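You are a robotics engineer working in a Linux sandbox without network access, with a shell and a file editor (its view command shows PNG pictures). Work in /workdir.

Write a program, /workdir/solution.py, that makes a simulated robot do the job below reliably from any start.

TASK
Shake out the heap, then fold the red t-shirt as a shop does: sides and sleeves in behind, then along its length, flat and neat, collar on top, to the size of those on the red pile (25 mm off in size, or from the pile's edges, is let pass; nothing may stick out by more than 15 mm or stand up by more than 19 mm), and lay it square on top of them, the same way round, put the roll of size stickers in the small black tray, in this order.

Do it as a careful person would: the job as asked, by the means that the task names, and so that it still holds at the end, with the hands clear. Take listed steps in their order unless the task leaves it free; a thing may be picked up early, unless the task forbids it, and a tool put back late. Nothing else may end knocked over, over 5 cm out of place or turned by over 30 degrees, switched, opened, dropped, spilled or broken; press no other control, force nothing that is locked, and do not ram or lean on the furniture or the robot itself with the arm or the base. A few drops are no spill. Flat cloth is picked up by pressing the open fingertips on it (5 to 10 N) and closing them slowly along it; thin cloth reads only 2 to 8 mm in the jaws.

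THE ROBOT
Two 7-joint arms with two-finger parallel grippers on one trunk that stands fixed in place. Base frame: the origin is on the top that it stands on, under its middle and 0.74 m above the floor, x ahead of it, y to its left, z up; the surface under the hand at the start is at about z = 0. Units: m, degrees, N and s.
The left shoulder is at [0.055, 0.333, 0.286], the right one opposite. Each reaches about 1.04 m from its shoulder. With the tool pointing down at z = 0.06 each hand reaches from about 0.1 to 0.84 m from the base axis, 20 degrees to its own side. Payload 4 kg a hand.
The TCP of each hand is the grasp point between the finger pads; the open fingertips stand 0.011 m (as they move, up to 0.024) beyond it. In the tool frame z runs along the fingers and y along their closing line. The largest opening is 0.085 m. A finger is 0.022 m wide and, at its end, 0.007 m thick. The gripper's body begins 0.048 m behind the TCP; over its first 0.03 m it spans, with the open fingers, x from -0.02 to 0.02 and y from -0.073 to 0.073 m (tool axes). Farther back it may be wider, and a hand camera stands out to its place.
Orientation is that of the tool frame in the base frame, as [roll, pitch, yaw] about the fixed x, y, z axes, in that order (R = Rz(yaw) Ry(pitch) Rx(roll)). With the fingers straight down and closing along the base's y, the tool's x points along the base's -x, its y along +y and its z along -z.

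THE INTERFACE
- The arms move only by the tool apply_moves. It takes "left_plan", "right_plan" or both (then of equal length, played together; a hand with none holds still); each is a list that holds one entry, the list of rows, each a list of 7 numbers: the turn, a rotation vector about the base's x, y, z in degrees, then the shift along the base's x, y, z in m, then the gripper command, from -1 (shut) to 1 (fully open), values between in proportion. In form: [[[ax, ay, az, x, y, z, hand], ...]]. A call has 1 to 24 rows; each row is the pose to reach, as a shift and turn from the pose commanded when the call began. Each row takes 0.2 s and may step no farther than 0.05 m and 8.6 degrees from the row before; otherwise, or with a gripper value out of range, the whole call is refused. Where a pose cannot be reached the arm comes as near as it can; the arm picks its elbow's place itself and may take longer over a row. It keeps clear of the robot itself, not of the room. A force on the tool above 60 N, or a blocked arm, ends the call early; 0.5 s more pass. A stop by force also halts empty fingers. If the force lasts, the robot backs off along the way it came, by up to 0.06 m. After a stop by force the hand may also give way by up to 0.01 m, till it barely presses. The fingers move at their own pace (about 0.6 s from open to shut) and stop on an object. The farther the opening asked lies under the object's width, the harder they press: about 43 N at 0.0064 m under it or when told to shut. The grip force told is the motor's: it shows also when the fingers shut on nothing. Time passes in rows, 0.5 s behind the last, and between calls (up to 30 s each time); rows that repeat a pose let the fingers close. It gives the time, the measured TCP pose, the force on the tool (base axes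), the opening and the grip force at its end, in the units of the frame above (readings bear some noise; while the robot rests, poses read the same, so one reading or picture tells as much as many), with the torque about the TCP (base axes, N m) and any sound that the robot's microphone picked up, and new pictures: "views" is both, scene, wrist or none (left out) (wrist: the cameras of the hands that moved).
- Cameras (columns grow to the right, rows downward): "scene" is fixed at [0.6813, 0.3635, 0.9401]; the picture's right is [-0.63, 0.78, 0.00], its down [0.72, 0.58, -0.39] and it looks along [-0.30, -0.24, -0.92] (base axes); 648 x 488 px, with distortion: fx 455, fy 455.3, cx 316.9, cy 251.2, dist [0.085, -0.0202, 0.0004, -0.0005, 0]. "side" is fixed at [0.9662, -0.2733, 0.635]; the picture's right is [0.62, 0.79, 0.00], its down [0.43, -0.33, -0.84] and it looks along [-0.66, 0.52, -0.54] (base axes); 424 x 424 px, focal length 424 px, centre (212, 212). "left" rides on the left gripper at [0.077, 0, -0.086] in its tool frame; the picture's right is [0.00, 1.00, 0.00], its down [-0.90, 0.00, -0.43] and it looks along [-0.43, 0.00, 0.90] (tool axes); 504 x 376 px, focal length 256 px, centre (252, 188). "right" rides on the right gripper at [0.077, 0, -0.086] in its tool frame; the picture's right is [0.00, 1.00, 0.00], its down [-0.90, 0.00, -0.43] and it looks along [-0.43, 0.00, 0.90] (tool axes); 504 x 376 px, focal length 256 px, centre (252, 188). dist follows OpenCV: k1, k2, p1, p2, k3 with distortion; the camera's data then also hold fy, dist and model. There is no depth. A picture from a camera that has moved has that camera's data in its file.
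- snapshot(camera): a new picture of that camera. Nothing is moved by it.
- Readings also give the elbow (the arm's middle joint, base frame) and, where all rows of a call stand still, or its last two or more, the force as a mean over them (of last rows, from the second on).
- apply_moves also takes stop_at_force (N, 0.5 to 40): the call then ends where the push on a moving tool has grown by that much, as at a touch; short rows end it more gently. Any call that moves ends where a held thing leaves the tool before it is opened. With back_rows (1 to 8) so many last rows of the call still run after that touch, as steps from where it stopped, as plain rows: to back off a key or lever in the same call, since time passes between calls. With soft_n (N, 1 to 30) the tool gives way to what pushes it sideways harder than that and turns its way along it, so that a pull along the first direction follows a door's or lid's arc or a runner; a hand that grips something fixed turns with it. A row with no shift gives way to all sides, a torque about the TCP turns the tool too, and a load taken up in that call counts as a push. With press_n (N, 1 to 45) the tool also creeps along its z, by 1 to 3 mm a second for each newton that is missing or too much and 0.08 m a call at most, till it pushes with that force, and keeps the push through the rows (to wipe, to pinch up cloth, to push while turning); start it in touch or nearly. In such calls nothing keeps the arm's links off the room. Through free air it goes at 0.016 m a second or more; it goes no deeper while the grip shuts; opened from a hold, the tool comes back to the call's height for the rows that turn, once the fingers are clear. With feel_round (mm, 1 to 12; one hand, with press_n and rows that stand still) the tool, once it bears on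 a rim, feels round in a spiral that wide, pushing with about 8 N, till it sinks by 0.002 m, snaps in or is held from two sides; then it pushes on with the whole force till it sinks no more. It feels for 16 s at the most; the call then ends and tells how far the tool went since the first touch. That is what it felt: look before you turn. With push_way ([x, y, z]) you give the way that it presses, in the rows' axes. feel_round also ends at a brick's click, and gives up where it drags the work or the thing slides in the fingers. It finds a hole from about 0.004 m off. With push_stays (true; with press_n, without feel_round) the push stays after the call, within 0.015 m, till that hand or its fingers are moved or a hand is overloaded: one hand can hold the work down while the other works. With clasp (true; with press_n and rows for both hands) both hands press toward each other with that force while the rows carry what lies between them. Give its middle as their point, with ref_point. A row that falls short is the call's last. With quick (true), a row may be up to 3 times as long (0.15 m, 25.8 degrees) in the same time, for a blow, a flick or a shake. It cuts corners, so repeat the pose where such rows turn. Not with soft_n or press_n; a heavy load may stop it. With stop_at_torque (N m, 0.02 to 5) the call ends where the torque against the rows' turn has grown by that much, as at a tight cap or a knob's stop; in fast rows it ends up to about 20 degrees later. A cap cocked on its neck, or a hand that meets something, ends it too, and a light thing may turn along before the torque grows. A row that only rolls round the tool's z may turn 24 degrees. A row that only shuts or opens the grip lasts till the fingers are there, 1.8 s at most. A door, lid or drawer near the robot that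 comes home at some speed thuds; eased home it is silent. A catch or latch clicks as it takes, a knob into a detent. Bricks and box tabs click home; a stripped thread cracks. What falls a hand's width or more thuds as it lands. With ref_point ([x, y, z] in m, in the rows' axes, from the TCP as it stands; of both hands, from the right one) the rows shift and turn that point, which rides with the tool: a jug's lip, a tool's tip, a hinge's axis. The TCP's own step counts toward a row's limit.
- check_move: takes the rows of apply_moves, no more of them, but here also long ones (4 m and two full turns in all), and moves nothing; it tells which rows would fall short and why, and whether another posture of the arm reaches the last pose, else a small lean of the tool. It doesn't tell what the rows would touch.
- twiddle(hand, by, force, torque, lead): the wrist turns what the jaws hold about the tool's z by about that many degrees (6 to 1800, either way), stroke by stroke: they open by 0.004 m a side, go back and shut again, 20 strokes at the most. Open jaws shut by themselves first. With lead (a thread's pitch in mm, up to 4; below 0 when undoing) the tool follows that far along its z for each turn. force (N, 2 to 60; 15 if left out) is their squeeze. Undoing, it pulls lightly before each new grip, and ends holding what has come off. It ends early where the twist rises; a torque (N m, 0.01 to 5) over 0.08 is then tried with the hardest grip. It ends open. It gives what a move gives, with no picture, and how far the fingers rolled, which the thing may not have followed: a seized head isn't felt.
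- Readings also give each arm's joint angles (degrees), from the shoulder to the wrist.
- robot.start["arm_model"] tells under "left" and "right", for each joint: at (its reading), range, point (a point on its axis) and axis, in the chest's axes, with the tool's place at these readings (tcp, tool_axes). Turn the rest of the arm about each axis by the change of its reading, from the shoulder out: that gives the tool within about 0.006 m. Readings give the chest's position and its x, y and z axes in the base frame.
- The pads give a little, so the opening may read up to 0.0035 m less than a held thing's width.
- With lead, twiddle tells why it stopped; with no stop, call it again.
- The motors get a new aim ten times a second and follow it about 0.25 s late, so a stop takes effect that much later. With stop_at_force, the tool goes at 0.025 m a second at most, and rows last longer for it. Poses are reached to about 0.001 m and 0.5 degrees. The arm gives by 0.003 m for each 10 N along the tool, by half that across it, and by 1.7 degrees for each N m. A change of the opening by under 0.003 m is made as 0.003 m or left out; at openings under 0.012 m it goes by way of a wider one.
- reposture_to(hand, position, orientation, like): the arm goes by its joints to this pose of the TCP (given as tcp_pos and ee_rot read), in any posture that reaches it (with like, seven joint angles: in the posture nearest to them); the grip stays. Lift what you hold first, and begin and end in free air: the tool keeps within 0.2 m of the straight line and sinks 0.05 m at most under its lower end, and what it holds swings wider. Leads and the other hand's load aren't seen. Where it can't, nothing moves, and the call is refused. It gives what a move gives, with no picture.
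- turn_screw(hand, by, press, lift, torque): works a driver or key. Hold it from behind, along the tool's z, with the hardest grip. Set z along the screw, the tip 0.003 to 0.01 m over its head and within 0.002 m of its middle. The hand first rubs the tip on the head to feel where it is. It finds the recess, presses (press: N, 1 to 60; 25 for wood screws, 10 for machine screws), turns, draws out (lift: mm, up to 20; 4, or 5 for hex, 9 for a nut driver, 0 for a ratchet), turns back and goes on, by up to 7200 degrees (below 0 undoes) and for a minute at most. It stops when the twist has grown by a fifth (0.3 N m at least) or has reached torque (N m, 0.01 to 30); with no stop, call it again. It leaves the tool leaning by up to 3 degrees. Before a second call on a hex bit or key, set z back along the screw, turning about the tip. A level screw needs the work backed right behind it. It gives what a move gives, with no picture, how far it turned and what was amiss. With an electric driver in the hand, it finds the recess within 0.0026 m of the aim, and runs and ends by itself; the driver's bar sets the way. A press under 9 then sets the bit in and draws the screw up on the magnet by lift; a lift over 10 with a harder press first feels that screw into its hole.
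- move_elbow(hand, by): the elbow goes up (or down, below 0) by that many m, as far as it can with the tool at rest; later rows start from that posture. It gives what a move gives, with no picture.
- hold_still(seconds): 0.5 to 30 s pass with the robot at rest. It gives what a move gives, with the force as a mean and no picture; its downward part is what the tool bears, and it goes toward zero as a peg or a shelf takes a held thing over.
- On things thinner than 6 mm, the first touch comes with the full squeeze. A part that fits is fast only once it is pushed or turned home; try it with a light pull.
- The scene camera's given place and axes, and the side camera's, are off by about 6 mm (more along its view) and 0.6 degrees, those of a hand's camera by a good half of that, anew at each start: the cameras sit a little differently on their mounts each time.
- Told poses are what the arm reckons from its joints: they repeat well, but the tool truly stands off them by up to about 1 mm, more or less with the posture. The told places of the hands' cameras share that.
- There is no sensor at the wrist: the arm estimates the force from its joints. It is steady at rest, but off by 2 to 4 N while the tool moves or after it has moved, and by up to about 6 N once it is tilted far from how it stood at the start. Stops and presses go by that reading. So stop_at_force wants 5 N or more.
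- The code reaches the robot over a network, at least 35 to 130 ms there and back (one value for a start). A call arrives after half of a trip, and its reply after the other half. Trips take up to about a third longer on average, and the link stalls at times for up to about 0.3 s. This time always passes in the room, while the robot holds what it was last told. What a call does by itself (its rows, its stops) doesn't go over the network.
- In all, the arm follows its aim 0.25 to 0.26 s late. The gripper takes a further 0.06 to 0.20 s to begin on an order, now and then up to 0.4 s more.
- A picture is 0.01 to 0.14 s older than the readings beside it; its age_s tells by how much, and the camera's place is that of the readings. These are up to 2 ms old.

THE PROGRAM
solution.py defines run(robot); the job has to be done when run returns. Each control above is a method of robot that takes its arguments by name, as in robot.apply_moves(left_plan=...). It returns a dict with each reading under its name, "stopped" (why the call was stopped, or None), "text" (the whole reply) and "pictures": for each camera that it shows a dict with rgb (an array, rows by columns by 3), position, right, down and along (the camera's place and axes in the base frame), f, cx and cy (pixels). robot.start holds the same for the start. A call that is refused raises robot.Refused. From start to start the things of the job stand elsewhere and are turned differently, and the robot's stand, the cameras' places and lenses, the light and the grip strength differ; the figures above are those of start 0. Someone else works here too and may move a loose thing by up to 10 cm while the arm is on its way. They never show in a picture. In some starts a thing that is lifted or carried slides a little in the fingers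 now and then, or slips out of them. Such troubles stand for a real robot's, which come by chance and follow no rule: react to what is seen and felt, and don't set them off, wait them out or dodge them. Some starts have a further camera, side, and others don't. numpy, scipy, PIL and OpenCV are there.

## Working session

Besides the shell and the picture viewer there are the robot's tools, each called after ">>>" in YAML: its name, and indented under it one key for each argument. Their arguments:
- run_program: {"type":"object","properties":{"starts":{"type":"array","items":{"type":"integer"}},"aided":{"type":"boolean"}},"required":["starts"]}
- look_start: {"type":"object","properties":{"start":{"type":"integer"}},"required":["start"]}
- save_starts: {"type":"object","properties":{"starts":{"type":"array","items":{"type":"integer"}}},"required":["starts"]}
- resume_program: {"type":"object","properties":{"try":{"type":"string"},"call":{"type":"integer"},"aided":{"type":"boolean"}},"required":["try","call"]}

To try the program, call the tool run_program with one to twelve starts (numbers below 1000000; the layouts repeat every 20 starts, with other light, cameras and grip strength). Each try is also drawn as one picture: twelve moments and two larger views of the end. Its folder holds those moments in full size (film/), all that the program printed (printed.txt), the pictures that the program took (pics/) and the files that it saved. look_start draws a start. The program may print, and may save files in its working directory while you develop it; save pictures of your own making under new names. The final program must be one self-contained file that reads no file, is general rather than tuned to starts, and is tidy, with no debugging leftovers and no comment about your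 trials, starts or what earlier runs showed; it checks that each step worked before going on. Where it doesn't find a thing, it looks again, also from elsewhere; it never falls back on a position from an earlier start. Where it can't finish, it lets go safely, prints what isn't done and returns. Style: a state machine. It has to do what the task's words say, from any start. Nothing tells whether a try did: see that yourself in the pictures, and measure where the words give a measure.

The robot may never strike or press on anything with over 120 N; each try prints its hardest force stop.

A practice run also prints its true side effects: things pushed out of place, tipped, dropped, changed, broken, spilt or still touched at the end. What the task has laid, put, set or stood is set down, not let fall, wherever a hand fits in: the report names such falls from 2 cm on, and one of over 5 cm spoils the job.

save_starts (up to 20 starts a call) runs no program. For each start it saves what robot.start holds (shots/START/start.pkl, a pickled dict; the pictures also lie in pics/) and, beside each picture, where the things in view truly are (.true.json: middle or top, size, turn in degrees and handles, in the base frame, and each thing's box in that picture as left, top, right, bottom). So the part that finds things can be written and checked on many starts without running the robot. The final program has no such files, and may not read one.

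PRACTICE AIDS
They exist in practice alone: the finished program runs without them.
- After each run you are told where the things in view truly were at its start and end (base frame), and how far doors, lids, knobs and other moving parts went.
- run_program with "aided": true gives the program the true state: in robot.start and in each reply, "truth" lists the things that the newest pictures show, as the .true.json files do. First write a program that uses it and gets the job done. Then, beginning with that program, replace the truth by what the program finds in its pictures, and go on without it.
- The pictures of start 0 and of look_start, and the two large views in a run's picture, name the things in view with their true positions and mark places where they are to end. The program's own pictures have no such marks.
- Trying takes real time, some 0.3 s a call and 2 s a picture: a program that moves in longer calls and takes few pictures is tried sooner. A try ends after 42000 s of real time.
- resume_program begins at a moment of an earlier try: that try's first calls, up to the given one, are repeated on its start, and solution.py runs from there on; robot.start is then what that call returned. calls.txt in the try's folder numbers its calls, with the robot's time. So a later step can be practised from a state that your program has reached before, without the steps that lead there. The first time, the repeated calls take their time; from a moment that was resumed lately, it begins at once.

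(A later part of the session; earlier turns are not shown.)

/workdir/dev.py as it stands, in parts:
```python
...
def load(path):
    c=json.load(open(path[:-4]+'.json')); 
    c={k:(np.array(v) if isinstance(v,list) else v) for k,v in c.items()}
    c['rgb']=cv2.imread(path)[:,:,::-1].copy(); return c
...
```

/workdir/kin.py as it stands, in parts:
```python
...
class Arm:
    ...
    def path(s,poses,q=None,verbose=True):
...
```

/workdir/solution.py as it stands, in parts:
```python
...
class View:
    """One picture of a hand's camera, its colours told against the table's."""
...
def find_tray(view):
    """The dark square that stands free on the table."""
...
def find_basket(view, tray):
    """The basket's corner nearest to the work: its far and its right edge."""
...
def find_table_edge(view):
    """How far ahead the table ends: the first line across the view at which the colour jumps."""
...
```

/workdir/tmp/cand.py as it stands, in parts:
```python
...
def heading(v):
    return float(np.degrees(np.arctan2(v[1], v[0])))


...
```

>>> run_program:
  starts: [160,161,167,168,171,173,175,176,177,179]

```text
start 160: the program ran to its end; ended at 390 s after 151 calls; force stops 0; side effects: none; picture: runs/028_start160/film.png
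truly, at the start (base frame, m): red t-shirt middle [0.494, -0.005, 0.041], its own corners (two of the hem, then the upper outer ends) [[0.399, -0.018, 0.009], [0.502, 0.017, 0.001], [0.408, -0.112, 0.008], [0.419, 0.059, 0.001]], the middle of its top edge [0.6, -0.039, 0.004], 12% lying open; roll of size stickers middle [0.647, 0.333, 0.014], turned 79.0 degrees; band tray top [0.481, 0.351, 0.004], turned 115.0 degrees; small black tray middle [0.481, 0.351, 0.013], turned 115.0 degrees
truly, at the end (base frame, m): red t-shirt middle [0.497, -0.399, 0.05], its own corners (two of the hem, then the upper outer ends) [[0.359, -0.459, 0.041], [0.365, -0.353, 0.047], [0.505, -0.42, 0.044], [0.448, -0.339, 0.054]], the middle of its top edge [0.313, -0.39, 0.041], 28% lying open; roll of size stickers middle [0.482, 0.353, 0.018], turned 79.0 degrees; band tray top [0.482, 0.352, 0.004], turned 115.0 degrees; small black tray middle [0.482, 0.352, 0.013], turned 115.0 degrees; pink face towel middle [0.41, 0.616, 0.033], its own corners [[0.42, 0.584, 0.007], [0.365, 0.708, 0.027], [0.468, 0.6, 0.007], [0.384, 0.518, 0.043]], 18% lying open; towel basket middle [0.395, 0.62, 0.05], turned 90.0 degrees; folded red t-shirt middle [0.481, -0.397, 0.029], turned 92.0 degrees; folded red t-shirt middle [0.476, -0.402, 0.009], turned 89.0 degrees
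Done.

start 161: the program ran to its end; ended at 411 s after 163 calls; force stops 0; side effects: none; picture: runs/028_start161/film.png
truly, at the start (base frame, m): red t-shirt middle [0.506, 0.065, 0.041], its own corners (two of the hem, then the upper outer ends) [[0.601, 0.078, 0.009], [0.498, 0.043, 0.001], [0.592, 0.172, 0.008], [0.581, 0.001, 0.001]], the middle of its top edge [0.4, 0.099, 0.004], 12% lying open; roll of size stickers middle [0.672, 0.435, 0.014], turned 79.0 degrees; band tray top [0.526, 0.441, 0.004], turned 85.0 degrees; small black tray middle [0.526, 0.441, 0.013], turned 85.0 degrees; pink face towel middle [0.41, 0.716, 0.033], its own corners [[0.42, 0.684, 0.007], [0.365, 0.808, 0.027], [0.468, 0.7, 0.007], [0.384, 0.618, 0.043]], 18% lying open; towel basket middle [0.395, 0.72, 0.05], turned 90.0 degrees
truly, at the end (base frame, m): red t-shirt middle [0.553, -0.31, 0.05], its own corners (two of the hem, then the upper outer ends) [[0.405, -0.383, 0.043], [0.432, -0.283, 0.052], [0.575, -0.29, 0.053], [0.53, -0.274, 0.063]], the middle of its top edge [0.375, -0.296, 0.041], 27% lying open; roll of size stickers middle [0.533, 0.444, 0.018], turned 71.0 degrees; band tray top [0.532, 0.441, 0.004], turned 85.0 degrees; small black tray middle [0.532, 0.441, 0.013], turned 85.0 degrees; pink face towel middle [0.41, 0.716, 0.033], its own corners [[0.42, 0.684, 0.007], [0.365, 0.808, 0.027], [0.468, 0.7, 0.007], [0.384, 0.618, 0.043]], 18% lying open; towel basket middle [0.395, 0.72, 0.05], turned 90.0 degrees; folded red t-shirt middle [0.533, -0.312, 0.029], turned 88.0 degrees; folded red t-shirt middle [0.528, -0.312, 0.009], turned 86.0 degrees
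Setback in clear_roll: the roll was not carried.
Done.

start 167: the program ran to its end; ended at 395 s after 150 calls; force stops 0; side effects: none; picture: runs/028_start167/film.png
truly, at the start (base frame, m): red t-shirt middle [0.494, 0.095, 0.041], its own corners (two of the hem, then the upper outer ends) [[0.399, 0.082, 0.009], [0.502, 0.117, 0.001], [0.408, -0.012, 0.008], [0.419, 0.159, 0.001]], the middle of its top edge [0.6, 0.061, 0.004], 12% lying open; roll of size stickers middle [0.665, 0.439, 0.014], turned 81.0 degrees; band tray top [0.548, 0.428, 0.004], turned -12.0 degrees; small black tray middle [0.548, 0.428, 0.013], turned -12.0 degrees; pink face towel middle [0.41, 0.716, 0.033], its own corners [[0.42, 0.684, 0.007], [0.365, 0.808, 0.027], [0.468, 0.7, 0.007], [0.384, 0.618, 0.043]], 18% lying open; towel basket middle [0.395, 0.72, 0.05], turned 90.0 degrees; folded red t-shirt middle [0.508, -0.28, 0.029], turned 82.0 degrees
truly, at the end (base frame, m): red t-shirt middle [0.531, -0.281, 0.05], its own corners (two of the hem, then the upper outer ends) [[0.37, -0.302, 0.044], [0.415, -0.226, 0.047], [0.505, -0.299, 0.044], [0.507, -0.241, 0.062]], the middle of its top edge [0.349, -0.243, 0.041], 28% lying open; roll of size stickers middle [0.553, 0.427, 0.018], turned 80.0 degrees; band tray top [0.552, 0.429, 0.004], turned -12.0 degrees; small black tray middle [0.552, 0.429, 0.013], turned -12.0 degrees; pink face towel middle [0.41, 0.716, 0.033], its own corners [[0.42, 0.684, 0.007], [0.365, 0.808, 0.027], [0.468, 0.7, 0.007], [0.384, 0.618, 0.043]], 18% lying open; towel basket middle [0.395, 0.72, 0.05], turned 90.0 degrees; folded red t-shirt middle [0.508, -0.28, 0.029], turned 82.0 degrees; folded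 red t-shirt middle [0.504, -0.28, 0.009], turned 80.0 degrees
Setback in fold_length: the collar end has slipped from the fingers.
Done.

start 168: the program ran to its end; ended at 408 s after 158 calls; force stops 0; side effects: none; picture: runs/028_start168/film.png
truly, at the start (base frame, m): red t-shirt middle [0.494, -0.005, 0.041], its own corners (two of the hem, then the upper outer ends) [[0.399, -0.018, 0.009], [0.502, 0.017, 0.001], [0.408, -0.112, 0.008], [0.419, 0.059, 0.001]], the middle of its top edge [0.6, -0.039, 0.004], 12% lying open; roll of size stickers middle [0.695, 0.315, 0.014], turned 81.0 degrees; band tray top [0.489, 0.347, 0.004], turned 81.0 degrees; small black tray middle [0.489, 0.347, 0.013], turned 81.0 degrees; pink face towel middle [0.41, 0.616, 0.033], its own corners [[0.42, 0.584, 0.007], [0.365, 0.708, 0.027], [0.468, 0.6, 0.007], [0.384, 0.518, 0.043]], 18% lying open; towel basket middle [0.395, 0.62, 0.05], turned 90.0 degrees; folded red t-shirt middle [0.463, -0.398, 0.029], turned 80.0 degrees
truly, at the end (base frame, m): red t-shirt middle [0.495, -0.402, 0.049], its own corners (two of the hem, then the upper outer ends) [[0.319, -0.43, 0.041], [0.375, -0.359, 0.048], [0.497, -0.39, 0.044], [0.513, -0.368, 0.057]], the middle of its top edge [0.314, -0.363, 0.041], 28% lying open; roll of size stickers middle [0.495, 0.355, 0.018], turned 82.0 degrees; band tray top [0.494, 0.351, 0.004], turned 82.0 degrees; small black tray middle [0.494, 0.351, 0.013], turned 82.0 degrees; pink face towel middle [0.41, 0.616, 0.033], its own corners [[0.42, 0.584, 0.007], [0.365, 0.708, 0.027], [0.468, 0.6, 0.007], [0.384, 0.518, 0.043]], 18% lying open; towel basket middle [0.395, 0.62, 0.05], turned 90.0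 degrees; folded red t-shirt middle [0.463, -0.398, 0.029], turned 80.0 degrees; folded red t-shirt middle [0.459, -0.401, 0.009], turned 77.0 degrees
Done.

start 171: the program ran to its end; ended at 399 s after 148 calls; force stops 0; side effects: none; picture: runs/028_start171/film.png
truly, at the start (base frame, m): red t-shirt middle [0.456, -0.085, 0.041], its own corners (two of the hem, then the upper outer ends) [[0.551, -0.072, 0.009], [0.448, -0.107, 0.001], [0.542, 0.022, 0.008], [0.531, -0.149, 0.001]], the middle of its top edge [0.35, -0.051, 0.004], 12% lying open; roll of size stickers middle [0.646, 0.263, 0.014], turned 84.0 degrees; band tray top [0.478, 0.314, 0.004], turned 102.0 degrees; small black tray middle [0.478, 0.314, 0.013], turned 102.0 degrees; pink face towel middle [0.36, 0.566, 0.033], its own corners [[0.37, 0.534, 0.007], [0.315, 0.658, 0.027], [0.418, 0.55, 0.007], [0.334, 0.468, 0.043]], 18% lying open; towel basket middle [0.345, 0.57, 0.05], turned 90.0 degrees
truly, at the end (base frame, m): red t-shirt middle [0.409, -0.45, 0.05], its own corners (two of the hem, then the upper outer ends) [[0.251, -0.487, 0.041], [0.311, -0.42, 0.054], [0.432, -0.435, 0.046], [0.413, -0.422, 0.061]], the middle of its top edge [0.232, -0.435, 0.041], 28% lying open; roll of size stickers middle [0.479, 0.324, 0.018], turned 86.0 degrees; band tray top [0.481, 0.32, 0.004], turned 101.0 degrees; small black tray middle [0.481, 0.32, 0.013], turned 101.0 degrees; pink face towel middle [0.36, 0.566, 0.033], its own corners [[0.37, 0.534, 0.007], [0.315, 0.658, 0.027], [0.418, 0.55, 0.007], [0.334, 0.468, 0.043]], 18% lying open; towel basket middle [0.345, 0.57, 0.05], turned 90.0 degrees; folded red t-shirt middle [0.383, -0.46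, 0.029], turned 86.0 degrees; folded red t-shirt middle [0.378, -0.458, 0.009], turned 83.0 degrees
Done.

start 173: the program ran to its end; ended at 407 s after 154 calls; force stops 0; side effects: none; picture: runs/028_start173/film.png
truly, at the start (base frame, m): red t-shirt middle [0.506, -0.035, 0.041], its own corners (two of the hem, then the upper outer ends) [[0.601, -0.022, 0.009], [0.498, -0.057, 0.001], [0.592, 0.072, 0.008], [0.581, -0.099, 0.001]], the middle of its top edge [0.4, -0.001, 0.004], 12% lying open; roll of size stickers middle [0.693, 0.326, 0.014], turned 105.0 degrees; band tray top [0.516, 0.354, 0.004], turned 93.0 degrees; small black tray middle [0.516, 0.354, 0.013], turned 93.0 degrees
truly, at the end (base frame, m): red t-shirt middle [0.448, -0.382, 0.05], its own corners (two of the hem, then the upper outer ends) [[0.32, -0.483, 0.041], [0.315, -0.384, 0.05], [0.44, -0.442, 0.049], [0.407, -0.329, 0.055]], the middle of its top edge [0.274, -0.439, 0.041], 28% lying open; roll of size stickers middle [0.522, 0.352, 0.018], turned 105.0 degrees; band tray top [0.519, 0.353, 0.004], turned 94.0 degrees; small black tray middle [0.519, 0.353, 0.013], turned 94.0 degrees; pink face towel middle [0.41, 0.616, 0.033], its own corners [[0.42, 0.584, 0.007], [0.365, 0.708, 0.027], [0.468, 0.6, 0.007], [0.384, 0.518, 0.043]], 18% lying open; towel basket middle [0.395, 0.62, 0.05], turned 90.0 degrees; folded red t-shirt middle [0.436, -0.39, 0.029], turned 107.0 degrees; folded red t-shirt middle [0.436, -0.394, 0.009], turned 105.0 degrees
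Setback in fold_length: the collar end has slipped from the fingers.
Done.

start 175: the program ran to its end; ended at 416 s after 155 calls; force stops 0; side effects: none; picture: runs/028_start175/film.png
truly, at the start (base frame, m): red t-shirt middle [0.444, -0.055, 0.041], its own corners (two of the hem, then the upper outer ends) [[0.349, -0.068, 0.009], [0.452, -0.033, 0.001], [0.358, -0.162, 0.008], [0.369, 0.009, 0.001]], the middle of its top edge [0.55, -0.089, 0.004], 12% lying open; roll of size stickers middle [0.606, 0.279, 0.014], turned 51.0 degrees; band tray top [0.454, 0.291, 0.004], turned 119.0 degrees; small black tray middle [0.454, 0.291, 0.013], turned 119.0 degrees
truly, at the end (base frame, m): red t-shirt middle [0.4, -0.425, 0.05], its own corners (two of the hem, then the upper outer ends) [[0.247, -0.498, 0.047], [0.269, -0.397, 0.047], [0.413, -0.418, 0.044], [0.372, -0.398, 0.055]], the middle of its top edge [0.219, -0.421, 0.041], 28% lying open; roll of size stickers middle [0.454, 0.295, 0.018], turned 53.0 degrees; band tray top [0.454, 0.293, 0.004], turned 119.0 degrees; small black tray middle [0.454, 0.293, 0.013], turned 119.0 degrees; pink face towel middle [0.36, 0.566, 0.033], its own corners [[0.37, 0.534, 0.007], [0.315, 0.658, 0.027], [0.418, 0.55, 0.007], [0.334, 0.468, 0.043]], 18% lying open; towel basket middle [0.345, 0.57, 0.05], turned 90.0 degrees; folded red t-shirt middle [0.377, -0.43, 0.029], turned 95.0 degrees; folded red t-shirt middle [0.373, -0.438, 0.009], turned 92.0 degrees
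Done.

start 176: the program ran to its end; ended at 434 s after 156 calls; force stops 0; side effects: none; picture: runs/028_start176/film.png
truly, at the start (base frame, m): red t-shirt middle [0.494, -0.005, 0.041], its own corners (two of the hem, then the upper outer ends) [[0.399, -0.018, 0.009], [0.502, 0.017, 0.001], [0.408, -0.112, 0.008], [0.419, 0.059, 0.001]], the middle of its top edge [0.6, -0.039, 0.004], 12% lying open; roll of size stickers middle [0.656, 0.321, 0.014], turned 84.0 degrees; band tray top [0.496, 0.363, 0.004], turned 87.0 degrees; small black tray middle [0.496, 0.363, 0.013], turned 87.0 degrees; pink face towel middle [0.41, 0.616, 0.033], its own corners [[0.42, 0.584, 0.007], [0.365, 0.708, 0.027], [0.468, 0.6, 0.007], [0.384, 0.518, 0.043]], 18% lying open; towel basket middle [0.395, 0.62, 0.05], turned 90.0 degrees
truly, at the end (base frame, m): red t-shirt middle [0.519, -0.392, 0.05], its own corners (two of the hem, then the upper outer ends) [[0.358, -0.487, 0.043], [0.394, -0.366, 0.052], [0.539, -0.352, 0.049], [0.508, -0.352, 0.061]], the middle of its top edge [0.339, -0.385, 0.041], 29% lying open; roll of size stickers middle [0.5, 0.355, 0.018], turned 86.0 degrees; band tray top [0.499, 0.359, 0.004], turned 86.0 degrees; small black tray middle [0.499, 0.359, 0.013], turned 86.0 degrees; pink face towel middle [0.41, 0.616, 0.033], its own corners [[0.42, 0.584, 0.007], [0.365, 0.708, 0.027], [0.468, 0.6, 0.007], [0.384, 0.518, 0.043]], 18% lying open; towel basket middle [0.395, 0.62, 0.05], turned 90.0 degrees; folded red t-shirt middle [0.501, -0.391, 0.029], turned 92.0 degrees; folded red t-shirt middle [0.497, -0.397, 0.009], turned 90.0 degrees
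Done.

start 177: the program ran to its end; ended at 824 s after 305 calls; force stops 0; side effects: none; picture: runs/028_start177/film.png
truly, at the start (base frame, m): red t-shirt middle [0.494, 0.095, 0.041], its own corners (two of the hem, then the upper outer ends) [[0.399, 0.082, 0.009], [0.502, 0.117, 0.001], [0.408, -0.012, 0.008], [0.419, 0.159, 0.001]], the middle of its top edge [0.6, 0.061, 0.004], 12% lying open; roll of size stickers middle [0.687, 0.43, 0.014], turned 80.0 degrees; band tray top [0.509, 0.447, 0.004], turned 112.0 degrees; small black tray middle [0.509, 0.447, 0.013], turned 112.0 degrees; pink face towel middle [0.41, 0.716, 0.033], its own corners [[0.42, 0.684, 0.007], [0.365, 0.808, 0.027], [0.468, 0.7, 0.007], [0.384, 0.618, 0.043]], 18% lying open; towel basket middle [0.395, 0.72, 0.05], turned 90.0 degrees; folded red t-shirt middle [0.545, -0.275, 0.029], turned 86.0 degrees; folded red t-shirt middle [0.54, -0.274, 0.009], turned 84.0 degrees
truly, at the end (base frame, m): red t-shirt middle [0.508, 0.203, 0.038], its own corners (two of the hem, then the upper outer ends) [[0.52, 0.105, 0.05], [0.476, 0.305, 0.033], [0.574, 0.193, 0.006], [0.521, 0.105, 0.034]], the middle of its top edge [0.519, 0.213, 0.042], 13% lying open; roll of size stickers middle [0.728, 0.645, 0.014], turned 78.0 degrees; band tray top [0.608, 0.701, 0.004], turned 112.0 degrees; folded red t-shirt middle [0.545, -0.275, 0.029], turned 86.0 degrees; folded red t-shirt middle [0.54, -0.274, 0.009], turned 84.0 degrees
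Setback in fold_far: the basket is in the way of the hand.
Setback in take_shoulder: the shirt does not lie spread between a cuff and its hem.
Setback in take_shoulder: the shirt does not lie spread between a cuff and its hem.
Setback in take_shoulder: the shirt was lifted by its other sleeve.
Setback in fold_far: the far corners are not seen.
Setback in fold_far: the far corners are not seen.
Setback in fold_near: the edge of the cloth cannot be pinched.
Setback in fold_far: the far corners are not seen.
Setback in fold_far: the far corners are not seen.
Setback in fold_far: the far corners are not seen.
Setback in take_shoulder: the shirt does not lie spread between a cuff and its hem.
Setback in take_shoulder: the shirt does not lie spread between a cuff and its hem.
Not done: the shirt does not lie folded on the pile; the roll of stickers is not in the tray; the tray is not back in its place.

start 179: the program ran to its end; ended at 433 s after 169 calls; force stops 0; side effects: vocal basket was pushed out of place; picture: runs/028_start179/film.png
truly, at the start (base frame, m): red t-shirt middle [0.494, 0.095, 0.041], its own corners (two of the hem, then the upper outer ends) [[0.399, 0.082, 0.009], [0.502, 0.117, 0.001], [0.408, -0.012, 0.008], [0.419, 0.159, 0.001]], the middle of its top edge [0.6, 0.061, 0.004], 12% lying open; roll of size stickers middle [0.651, 0.421, 0.014], turned 77.0 degrees; band tray top [0.507, 0.457, 0.004], turned 86.0 degrees; small black tray middle [0.507, 0.457, 0.013], turned 86.0 degrees; pink face towel middle [0.41, 0.716, 0.033], its own corners [[0.42, 0.684, 0.007], [0.365, 0.808, 0.027], [0.468, 0.7, 0.007], [0.384, 0.618, 0.043]], 18% lying open; towel basket middle [0.395, 0.72, 0.05], turned 90.0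 degrees; folded red t-shirt middle [0.515, -0.285, 0.029], turned 74.0 degrees; folded red t-shirt middle [0.512, -0.295, 0.009], turned 71.0 degrees
truly, at the end (base frame, m): red t-shirt middle [0.545, -0.29, 0.051], its own corners (two of the hem, then the upper outer ends) [[0.381, -0.299, 0.041], [0.442, -0.245, 0.049], [0.564, -0.274, 0.051], [0.535, -0.242, 0.06]], the middle of its top edge [0.365, -0.238, 0.041], 29% lying open; roll of size stickers middle [0.521, 0.475, 0.018], turned 98.0 degrees; band tray top [0.51, 0.463, 0.004], turned 86.0 degrees; small black tray middle [0.51, 0.463, 0.013], turned 86.0 degrees; folded red t-shirt middle [0.515, -0.285, 0.029], turned 74.0 degrees; towel basket middle [0.367, 0.816, 0.05], turned 118.0 degrees; folded red t-shirt middle [0.512, -0.295, 0.009], turned 71.0 degrees; pink face towel middle [0.383, 0.819, 0.033], its own corners [[0.406, 0.796, 0.007], [0.299, 0.879, 0.027], [0.444, 0.832, 0.007], [0.406, 0.721, 0.043]], 18% lying open
Setback in clear_roll: the roll was not carried.
Setback in clear_roll: the roll was not carried.
Setback in stow_roll: the roll was not carried.
Setback in stow_roll: the roll was not carried.
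Done.
```

```bash
cd /workdir; cmp solution.py tmp/solution_028.py && echo same; timeout 60 python vis7.py 28; cp tmp/a.png tmp/stacks28.png; python - <<'E'
import sys,glob,warnings; warnings.simplefilter('ignore'); sys.path.insert(0,'/workdir')
import numpy as np, cv2, solution as P
from dev import load
for s in (161,167,177,179):
    F=sorted(glob.glob(f'runs/028_start{s}/pics/*_left.png'))
    v=P.View(load(F[2]),0.085); t=P.find_tray(v)
    print(s,F[2][-12:],'tray',None if t is None else t.middle.round(3),'basket',None if t is None else P.find_basket(v,t),'edge',P.find_table_edge(v))
ims=[]
for s in (177,179):
    F=sorted(glob.glob(f'runs/028_start{s}/pics/*_left.png'))
    for f in F[1:3]+F[3:15:2]:
        im=cv2.imread(f); cv2.putText(im,f'{s} '+f[-12:-4],(5,18),0,0.6,(0,255,0),2); ims.append(im)
ims+=[ims[0]*0]*(-len(ims)%4)
cv2.imwrite('tmp/b.png',np.vstack([np.hstack(ims[i:i+4]) for i in range(0,len(ims),4)]))
E
```

```text
same
160 pile 0.350x0.274 stack 0.355x0.272 beyond collar/foot/sides mm [11. -3.  3. -1.] print off mm [-10.  10.] turn 0.8 ink 0.0198 spill 0.0000
161 pile 0.351x0.274 stack 0.351x0.275 beyond collar/foot/sides mm [ 8.  3. -1.  5.] print off mm [-10.  24.] turn 2.3 ink 0.0185 spill 0.0000
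167 pile 0.347x0.271 stack 0.349x0.276 beyond collar/foot/sides mm [5. 3. 6. 6.] print off mm [-7. 13.] turn 1.1 ink 0.0190 spill 0.0000
168 pile 0.351x0.275 stack 0.353x0.281 beyond collar/foot/sides mm [-1.  8.  9.  7.] print off mm [ 4. 15.] turn 4.3 ink 0.0191 spill 0.0000
171 pile 0.353x0.275 stack 0.359x0.279 beyond collar/foot/sides mm [ 4.  4. -1. 12.] print off mm [-10.  26.] turn 3.9 ink 0.0180 spill 0.0000
173 pile 0.352x0.274 stack 0.359x0.280 beyond collar/foot/sides mm [17. -6.  3.  8.] print off mm [-19.   6.] turn 0.6 ink 0.0189 spill 0.0000
175 pile 0.348x0.273 stack 0.353x0.282 beyond collar/foot/sides mm [4. 6. 5. 6.] print off mm [-4. 24.] turn 0.8 ink 0.0183 spill 0.0000
176 pile 0.351x0.274 stack 0.352x0.282 beyond collar/foot/sides mm [ 8.  0. 11. -0.] print off mm [-10.  19.] turn 0.3 ink 0.0194 spill 0.0000
177 pile 0.352x0.275 stack None beyond collar/foot/sides mm [ 154. -245. -289.  523.] print off mm [-9. 20.] turn -0.2 ink 0.0029 spill 0.0000
179 pile 0.349x0.273 stack 0.357x0.282 beyond collar/foot/sides mm [-0. 11.  4. 11.] print off mm [-1. 18.] turn 0.7 ink 0.0198 spill 0.0000
161 006_left.png tray [0.526 0.441] basket [0.5175 0.6   ] edge 0.7775
167 006_left.png tray [0.545 0.433] basket [0.5175 0.6025] edge 0.775
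177 006_left.png tray [0.514 0.455] basket [0.52   0.6075] edge 0.7825
179 006_left.png tray [0.5   0.457] basket [0.5075 0.605 ] edge 0.7725
```

View /workdir/tmp/b.png

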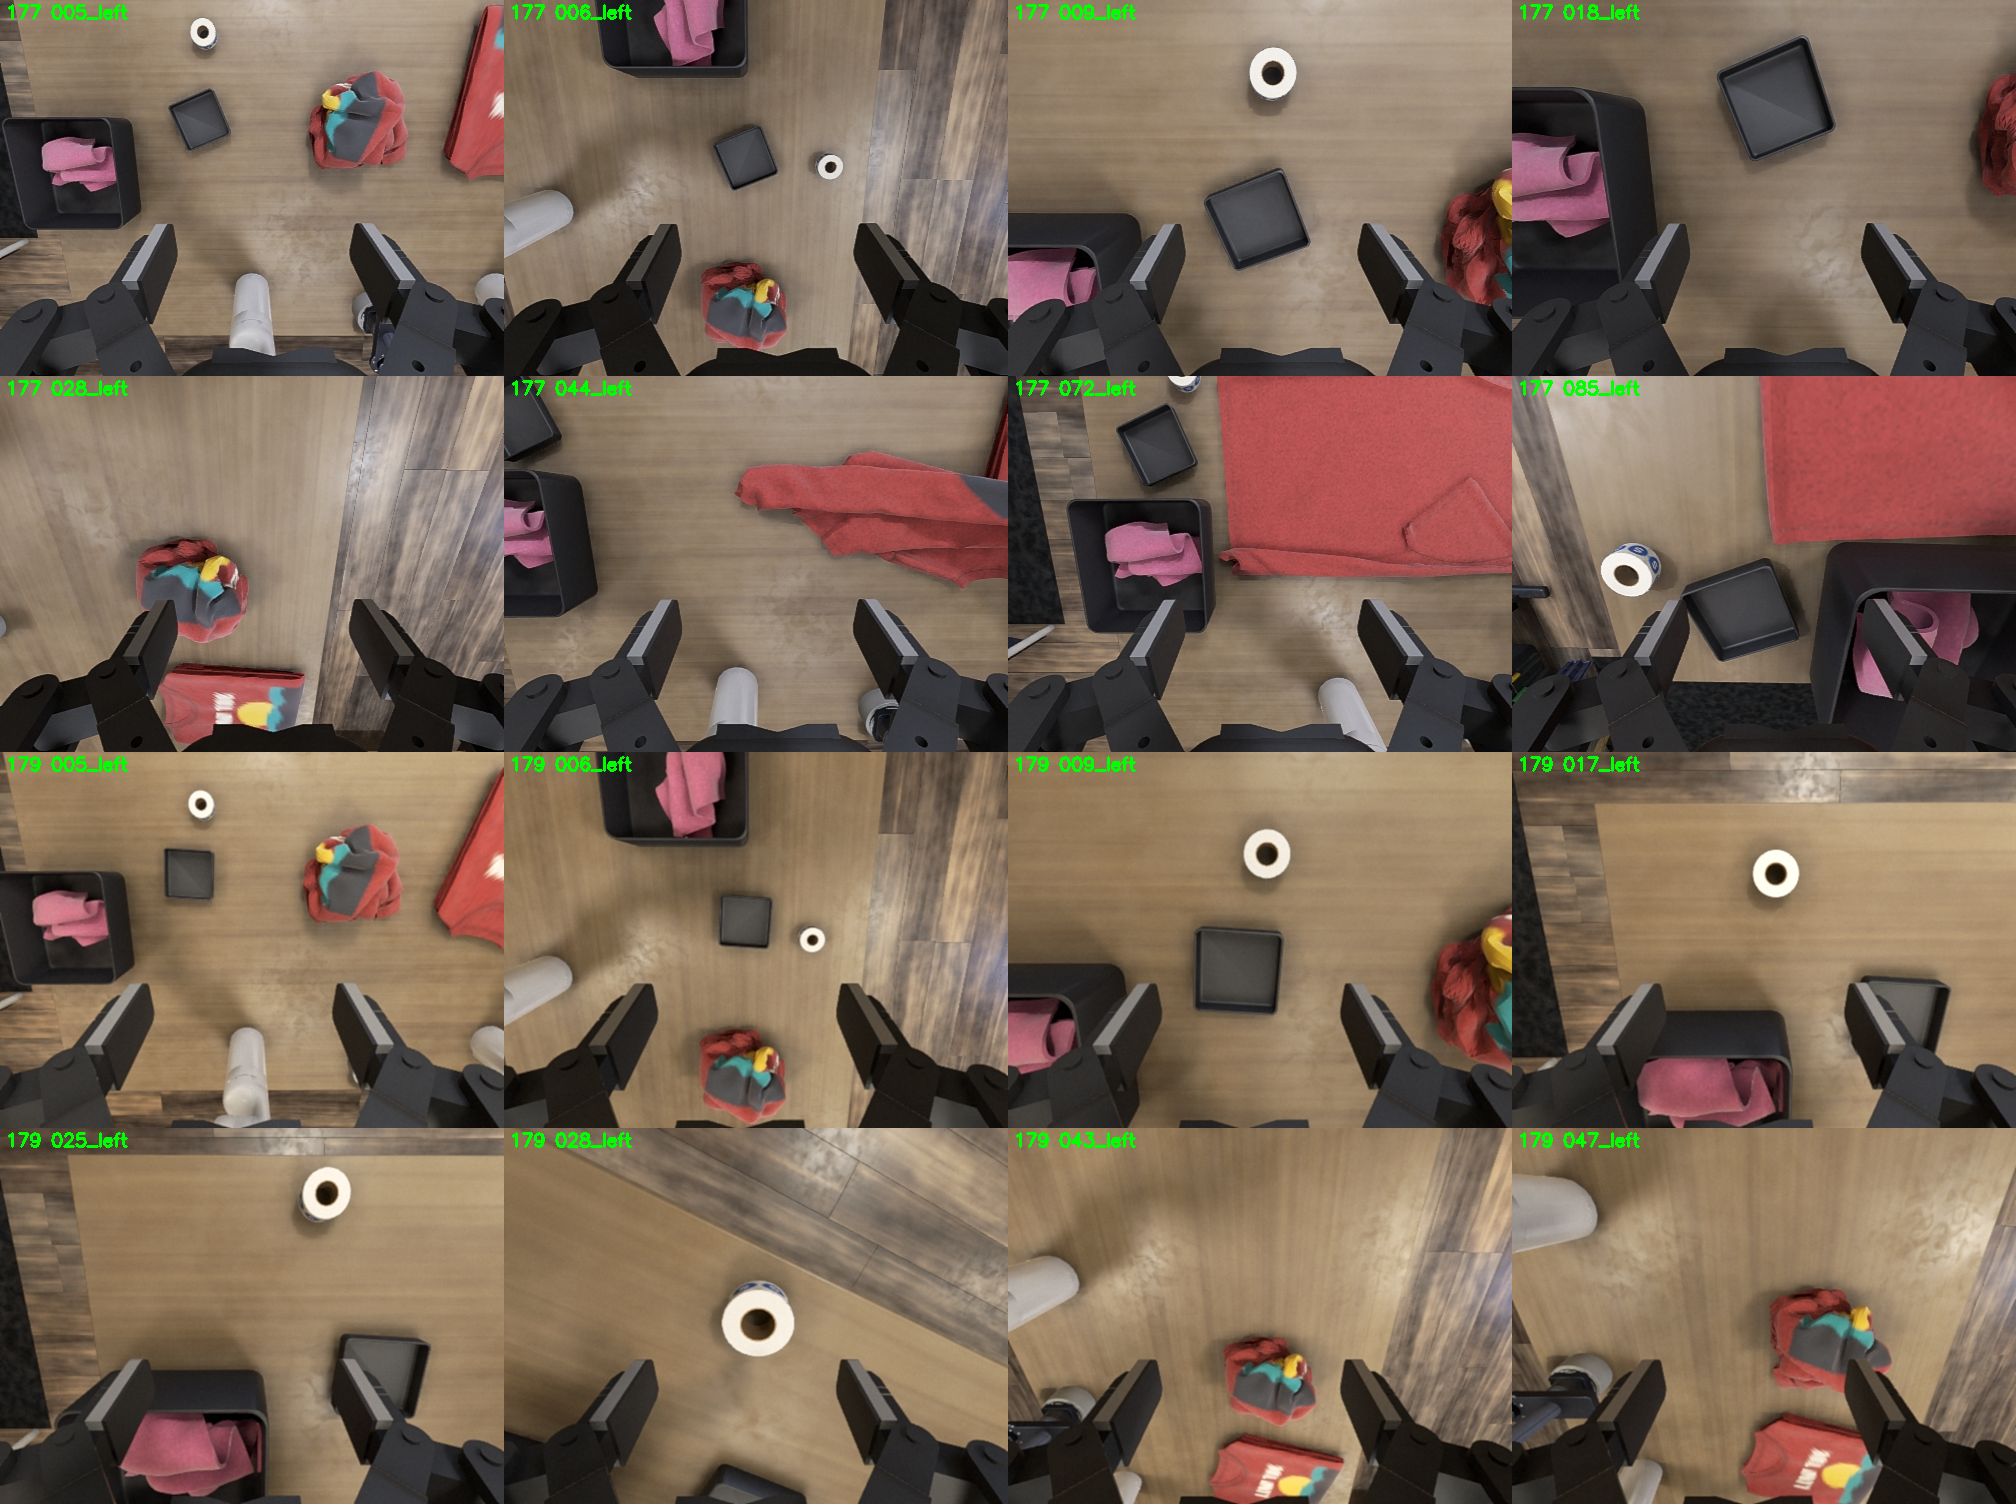

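View /workdir/runs/028_start179/film.png

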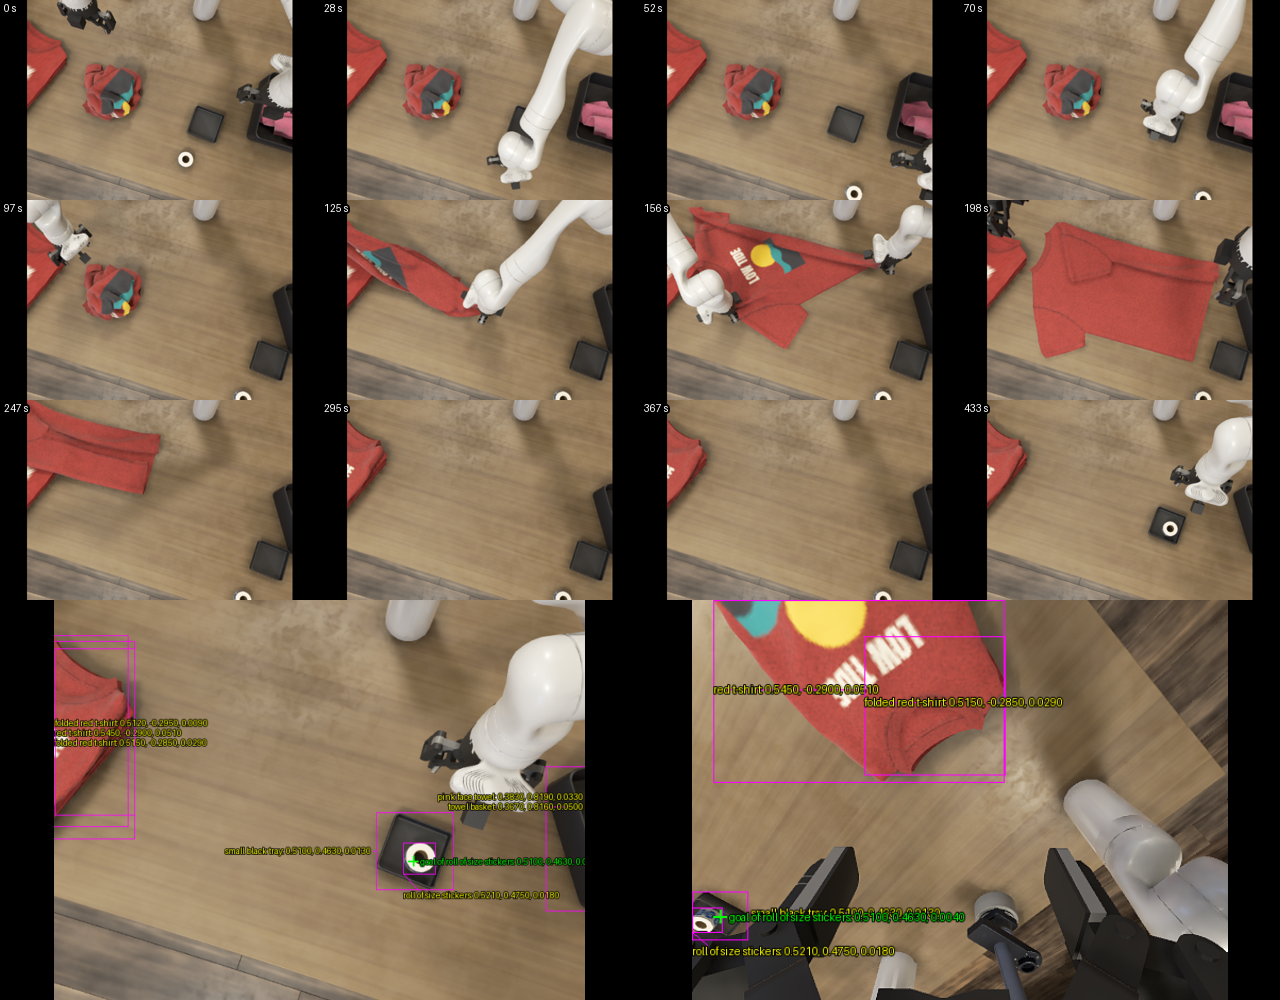

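View /workdir/runs/028_start177/film.png

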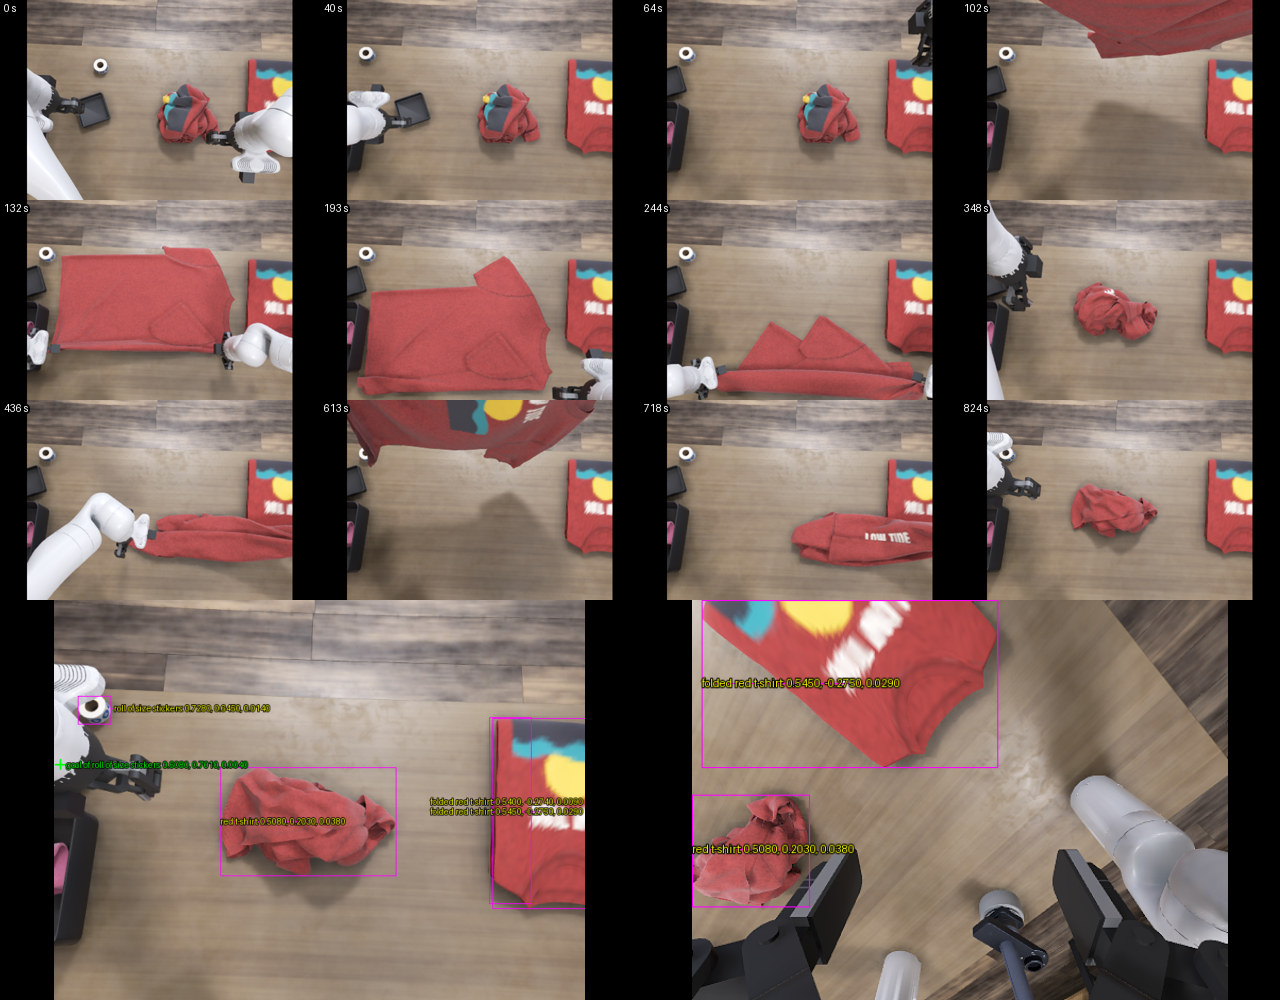

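View /workdir/tmp/stacks28.png

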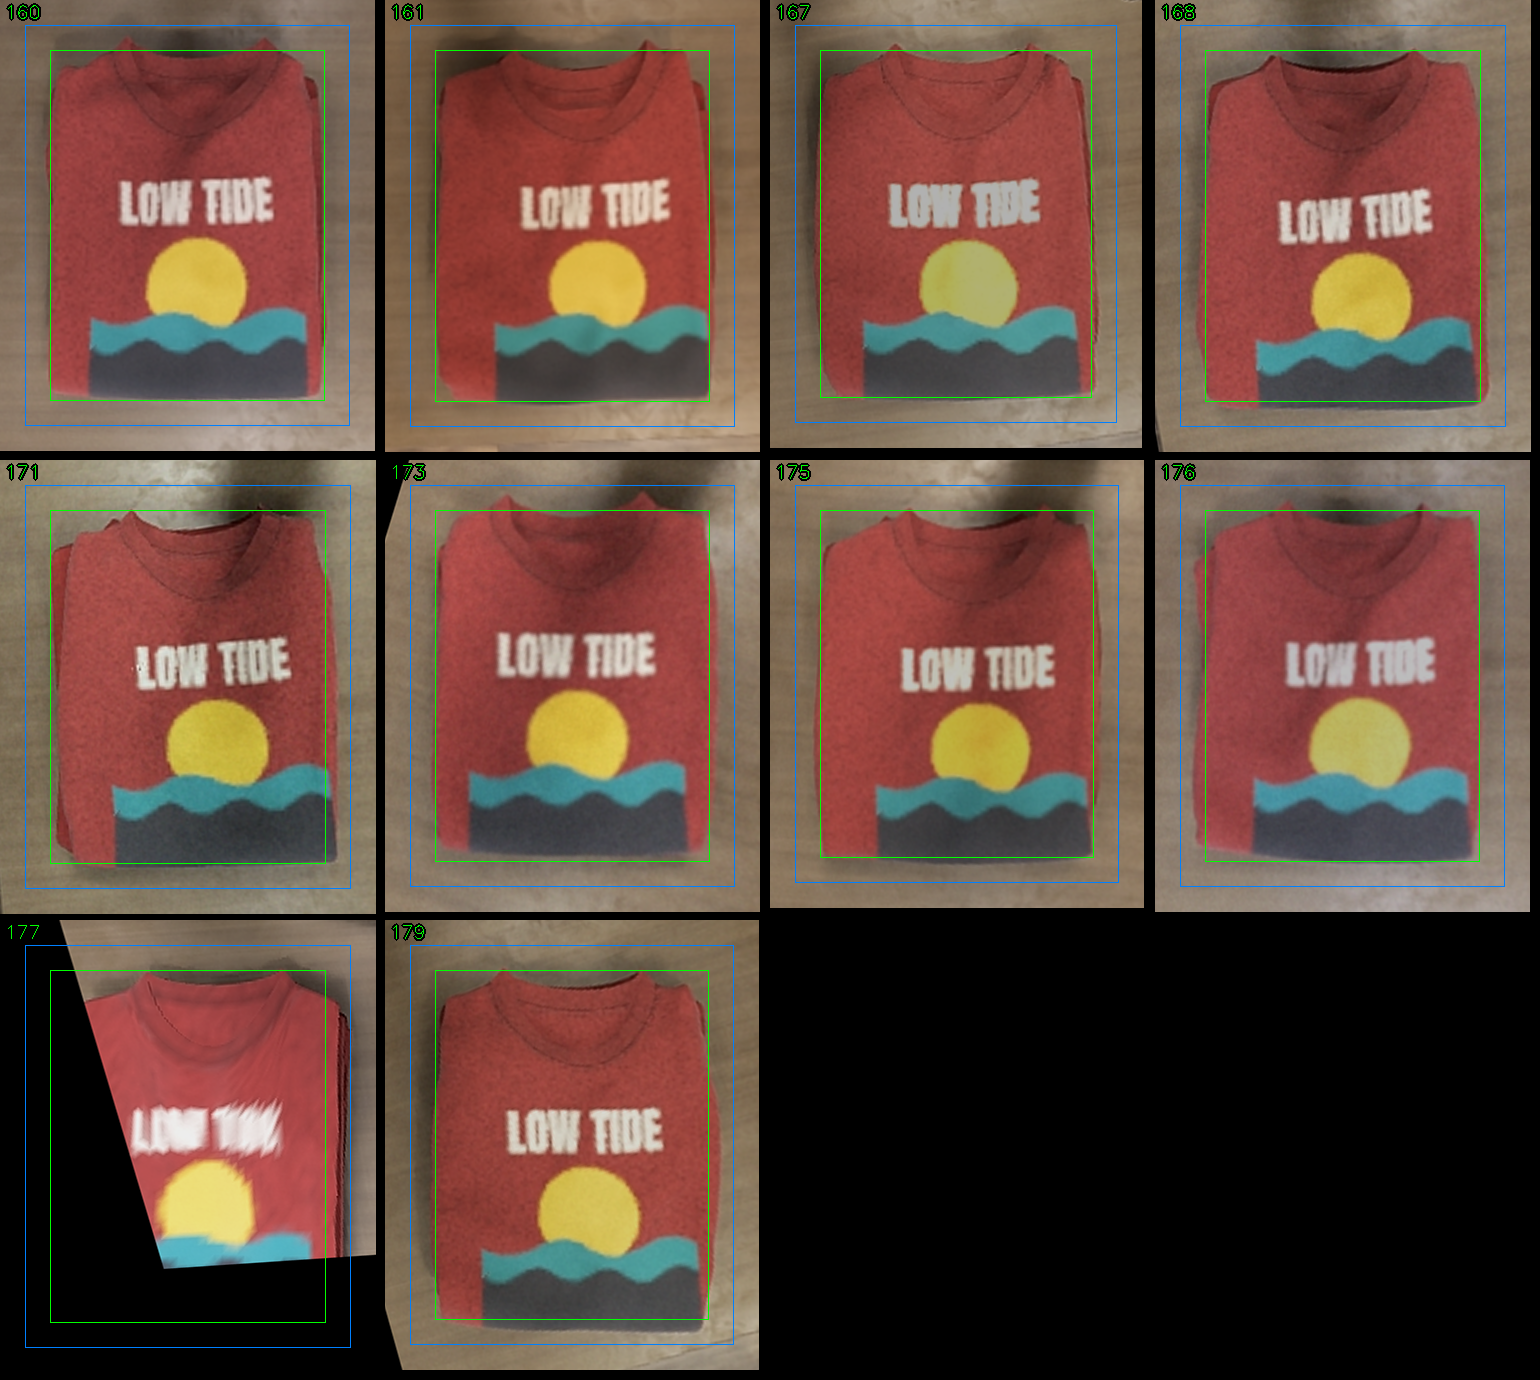

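```bash
cd /workdir; sed -n 22,42p runs/028_start179/calls.txt | tr '\n' ';'; echo; ls runs/028_start179/pics | grep left.png | head -20 | tr '\n' ' '; ls runs/028_start179/film | tr '\n' ' '; echo; cat > tmp/t2.py <<'E'
import sys,glob,warnings,json; warnings.simplefilter('ignore'); sys.path.insert(0,'/workdir')
import numpy as np, cv2, solution as P
from dev import load
ims=[]
F=sorted(glob.glob('runs/028_start179/pics/*_left.png'))
for f in F[9:17]:
    im=cv2.imread(f); cv2.putText(im,'179 '+f[-12:-4],(5,18),0,0.6,(0,255,0),2); ims.append(im)
    p=load(f); v=P.View(p,0.085); t=P.find_tray(v)
    print(f[-12:],p['position'].round(3),None if t is None else (t.middle.round(3),round(P.heading(t.way),1)))
F=sorted(glob.glob('runs/028_start177/pics/*_left.png'))
for f in F:
    p=load(f)
    if abs(p['position'][2]-0.53)<0.02 and p['position'][1]>0.4 and p['right'][0]>0.7 and len(ims)<16:
        im=cv2.imread(f); cv2.putText(im,'177 '+f[-12:-4],(5,18),0,0.6,(0,255,0),2); ims.append(im); print(f[-12:],p['position'].round(3))
ims+=[ims[0]*0]*(-len(ims)%4)
cv2.imwrite('tmp/b.png',np.vstack([np.hstack(ims[i:i+4]) for i in range(0,len(ims),4)]))
E
timeout 40 python tmp/t2.py
```

```text
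22 58.9 s apply_moves;23 61.2 s apply_moves;24 62.3 s apply_moves;25 65.4 s apply_moves;26 68.1 s apply_moves;27 70.4 s apply_moves;28 74.6 s apply_moves;29 77.7 s apply_moves;30 80.7 s apply_moves;31 83.7 s apply_moves;32 86.4 s reposture_to;33 88.3 s apply_moves;34 90.7 s apply_moves;35 93.6 s apply_moves;36 95.5 s apply_moves;37 97.2 s apply_moves;38 98.6 s apply_moves;39 99.7 s apply_moves;40 103.9 s apply_moves;41 107.8 s apply_moves;42 110.4 s apply_moves;
000_left.png 005_left.png 006_left.png 009_left.png 010_left.png 017_left.png 018_left.png 025_left.png 027_left.png 028_left.png 036_left.png 043_left.png 046_left.png 047_left.png 061_left.png 062_left.png 088_left.png 099_left.png 102_left.png 115_left.png 00_0s.png 01_28s.png 02_52s.png 03_70s.png 04_97s.png 05_125s.png 06_156s.png 07_198s.png 08_247s.png 09_295s.png 10_367s.png 11_433s.png 
028_left.png [0.796 0.583 0.199] None
036_left.png [0.47  0.458 0.33 ] (array([0.508, 0.464]), -4.0)
043_left.png [0.473 0.488 0.51 ] None
046_left.png [0.616 0.352 0.46 ] None
047_left.png [0.377 0.351 0.461] None
061_left.png [0.467 0.279 0.501] None
062_left.png [0.491 0.256 0.239] None
088_left.png [0.51  0.505 0.52 ] (array([0.561, 0.713]), -4.2)
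026_left.png [0.483 0.478 0.511]
083_left.png [0.455 0.574 0.53 ]
093_left.png [0.484 0.477 0.511]
159_left.png [0.483 0.477 0.51 ]
185_left.png [0.482 0.478 0.51 ]
229_left.png [0.454 0.573 0.531]
233_left.png [0.451 0.576 0.53 ]
238_left.png [0.482 0.478 0.51 ]
```

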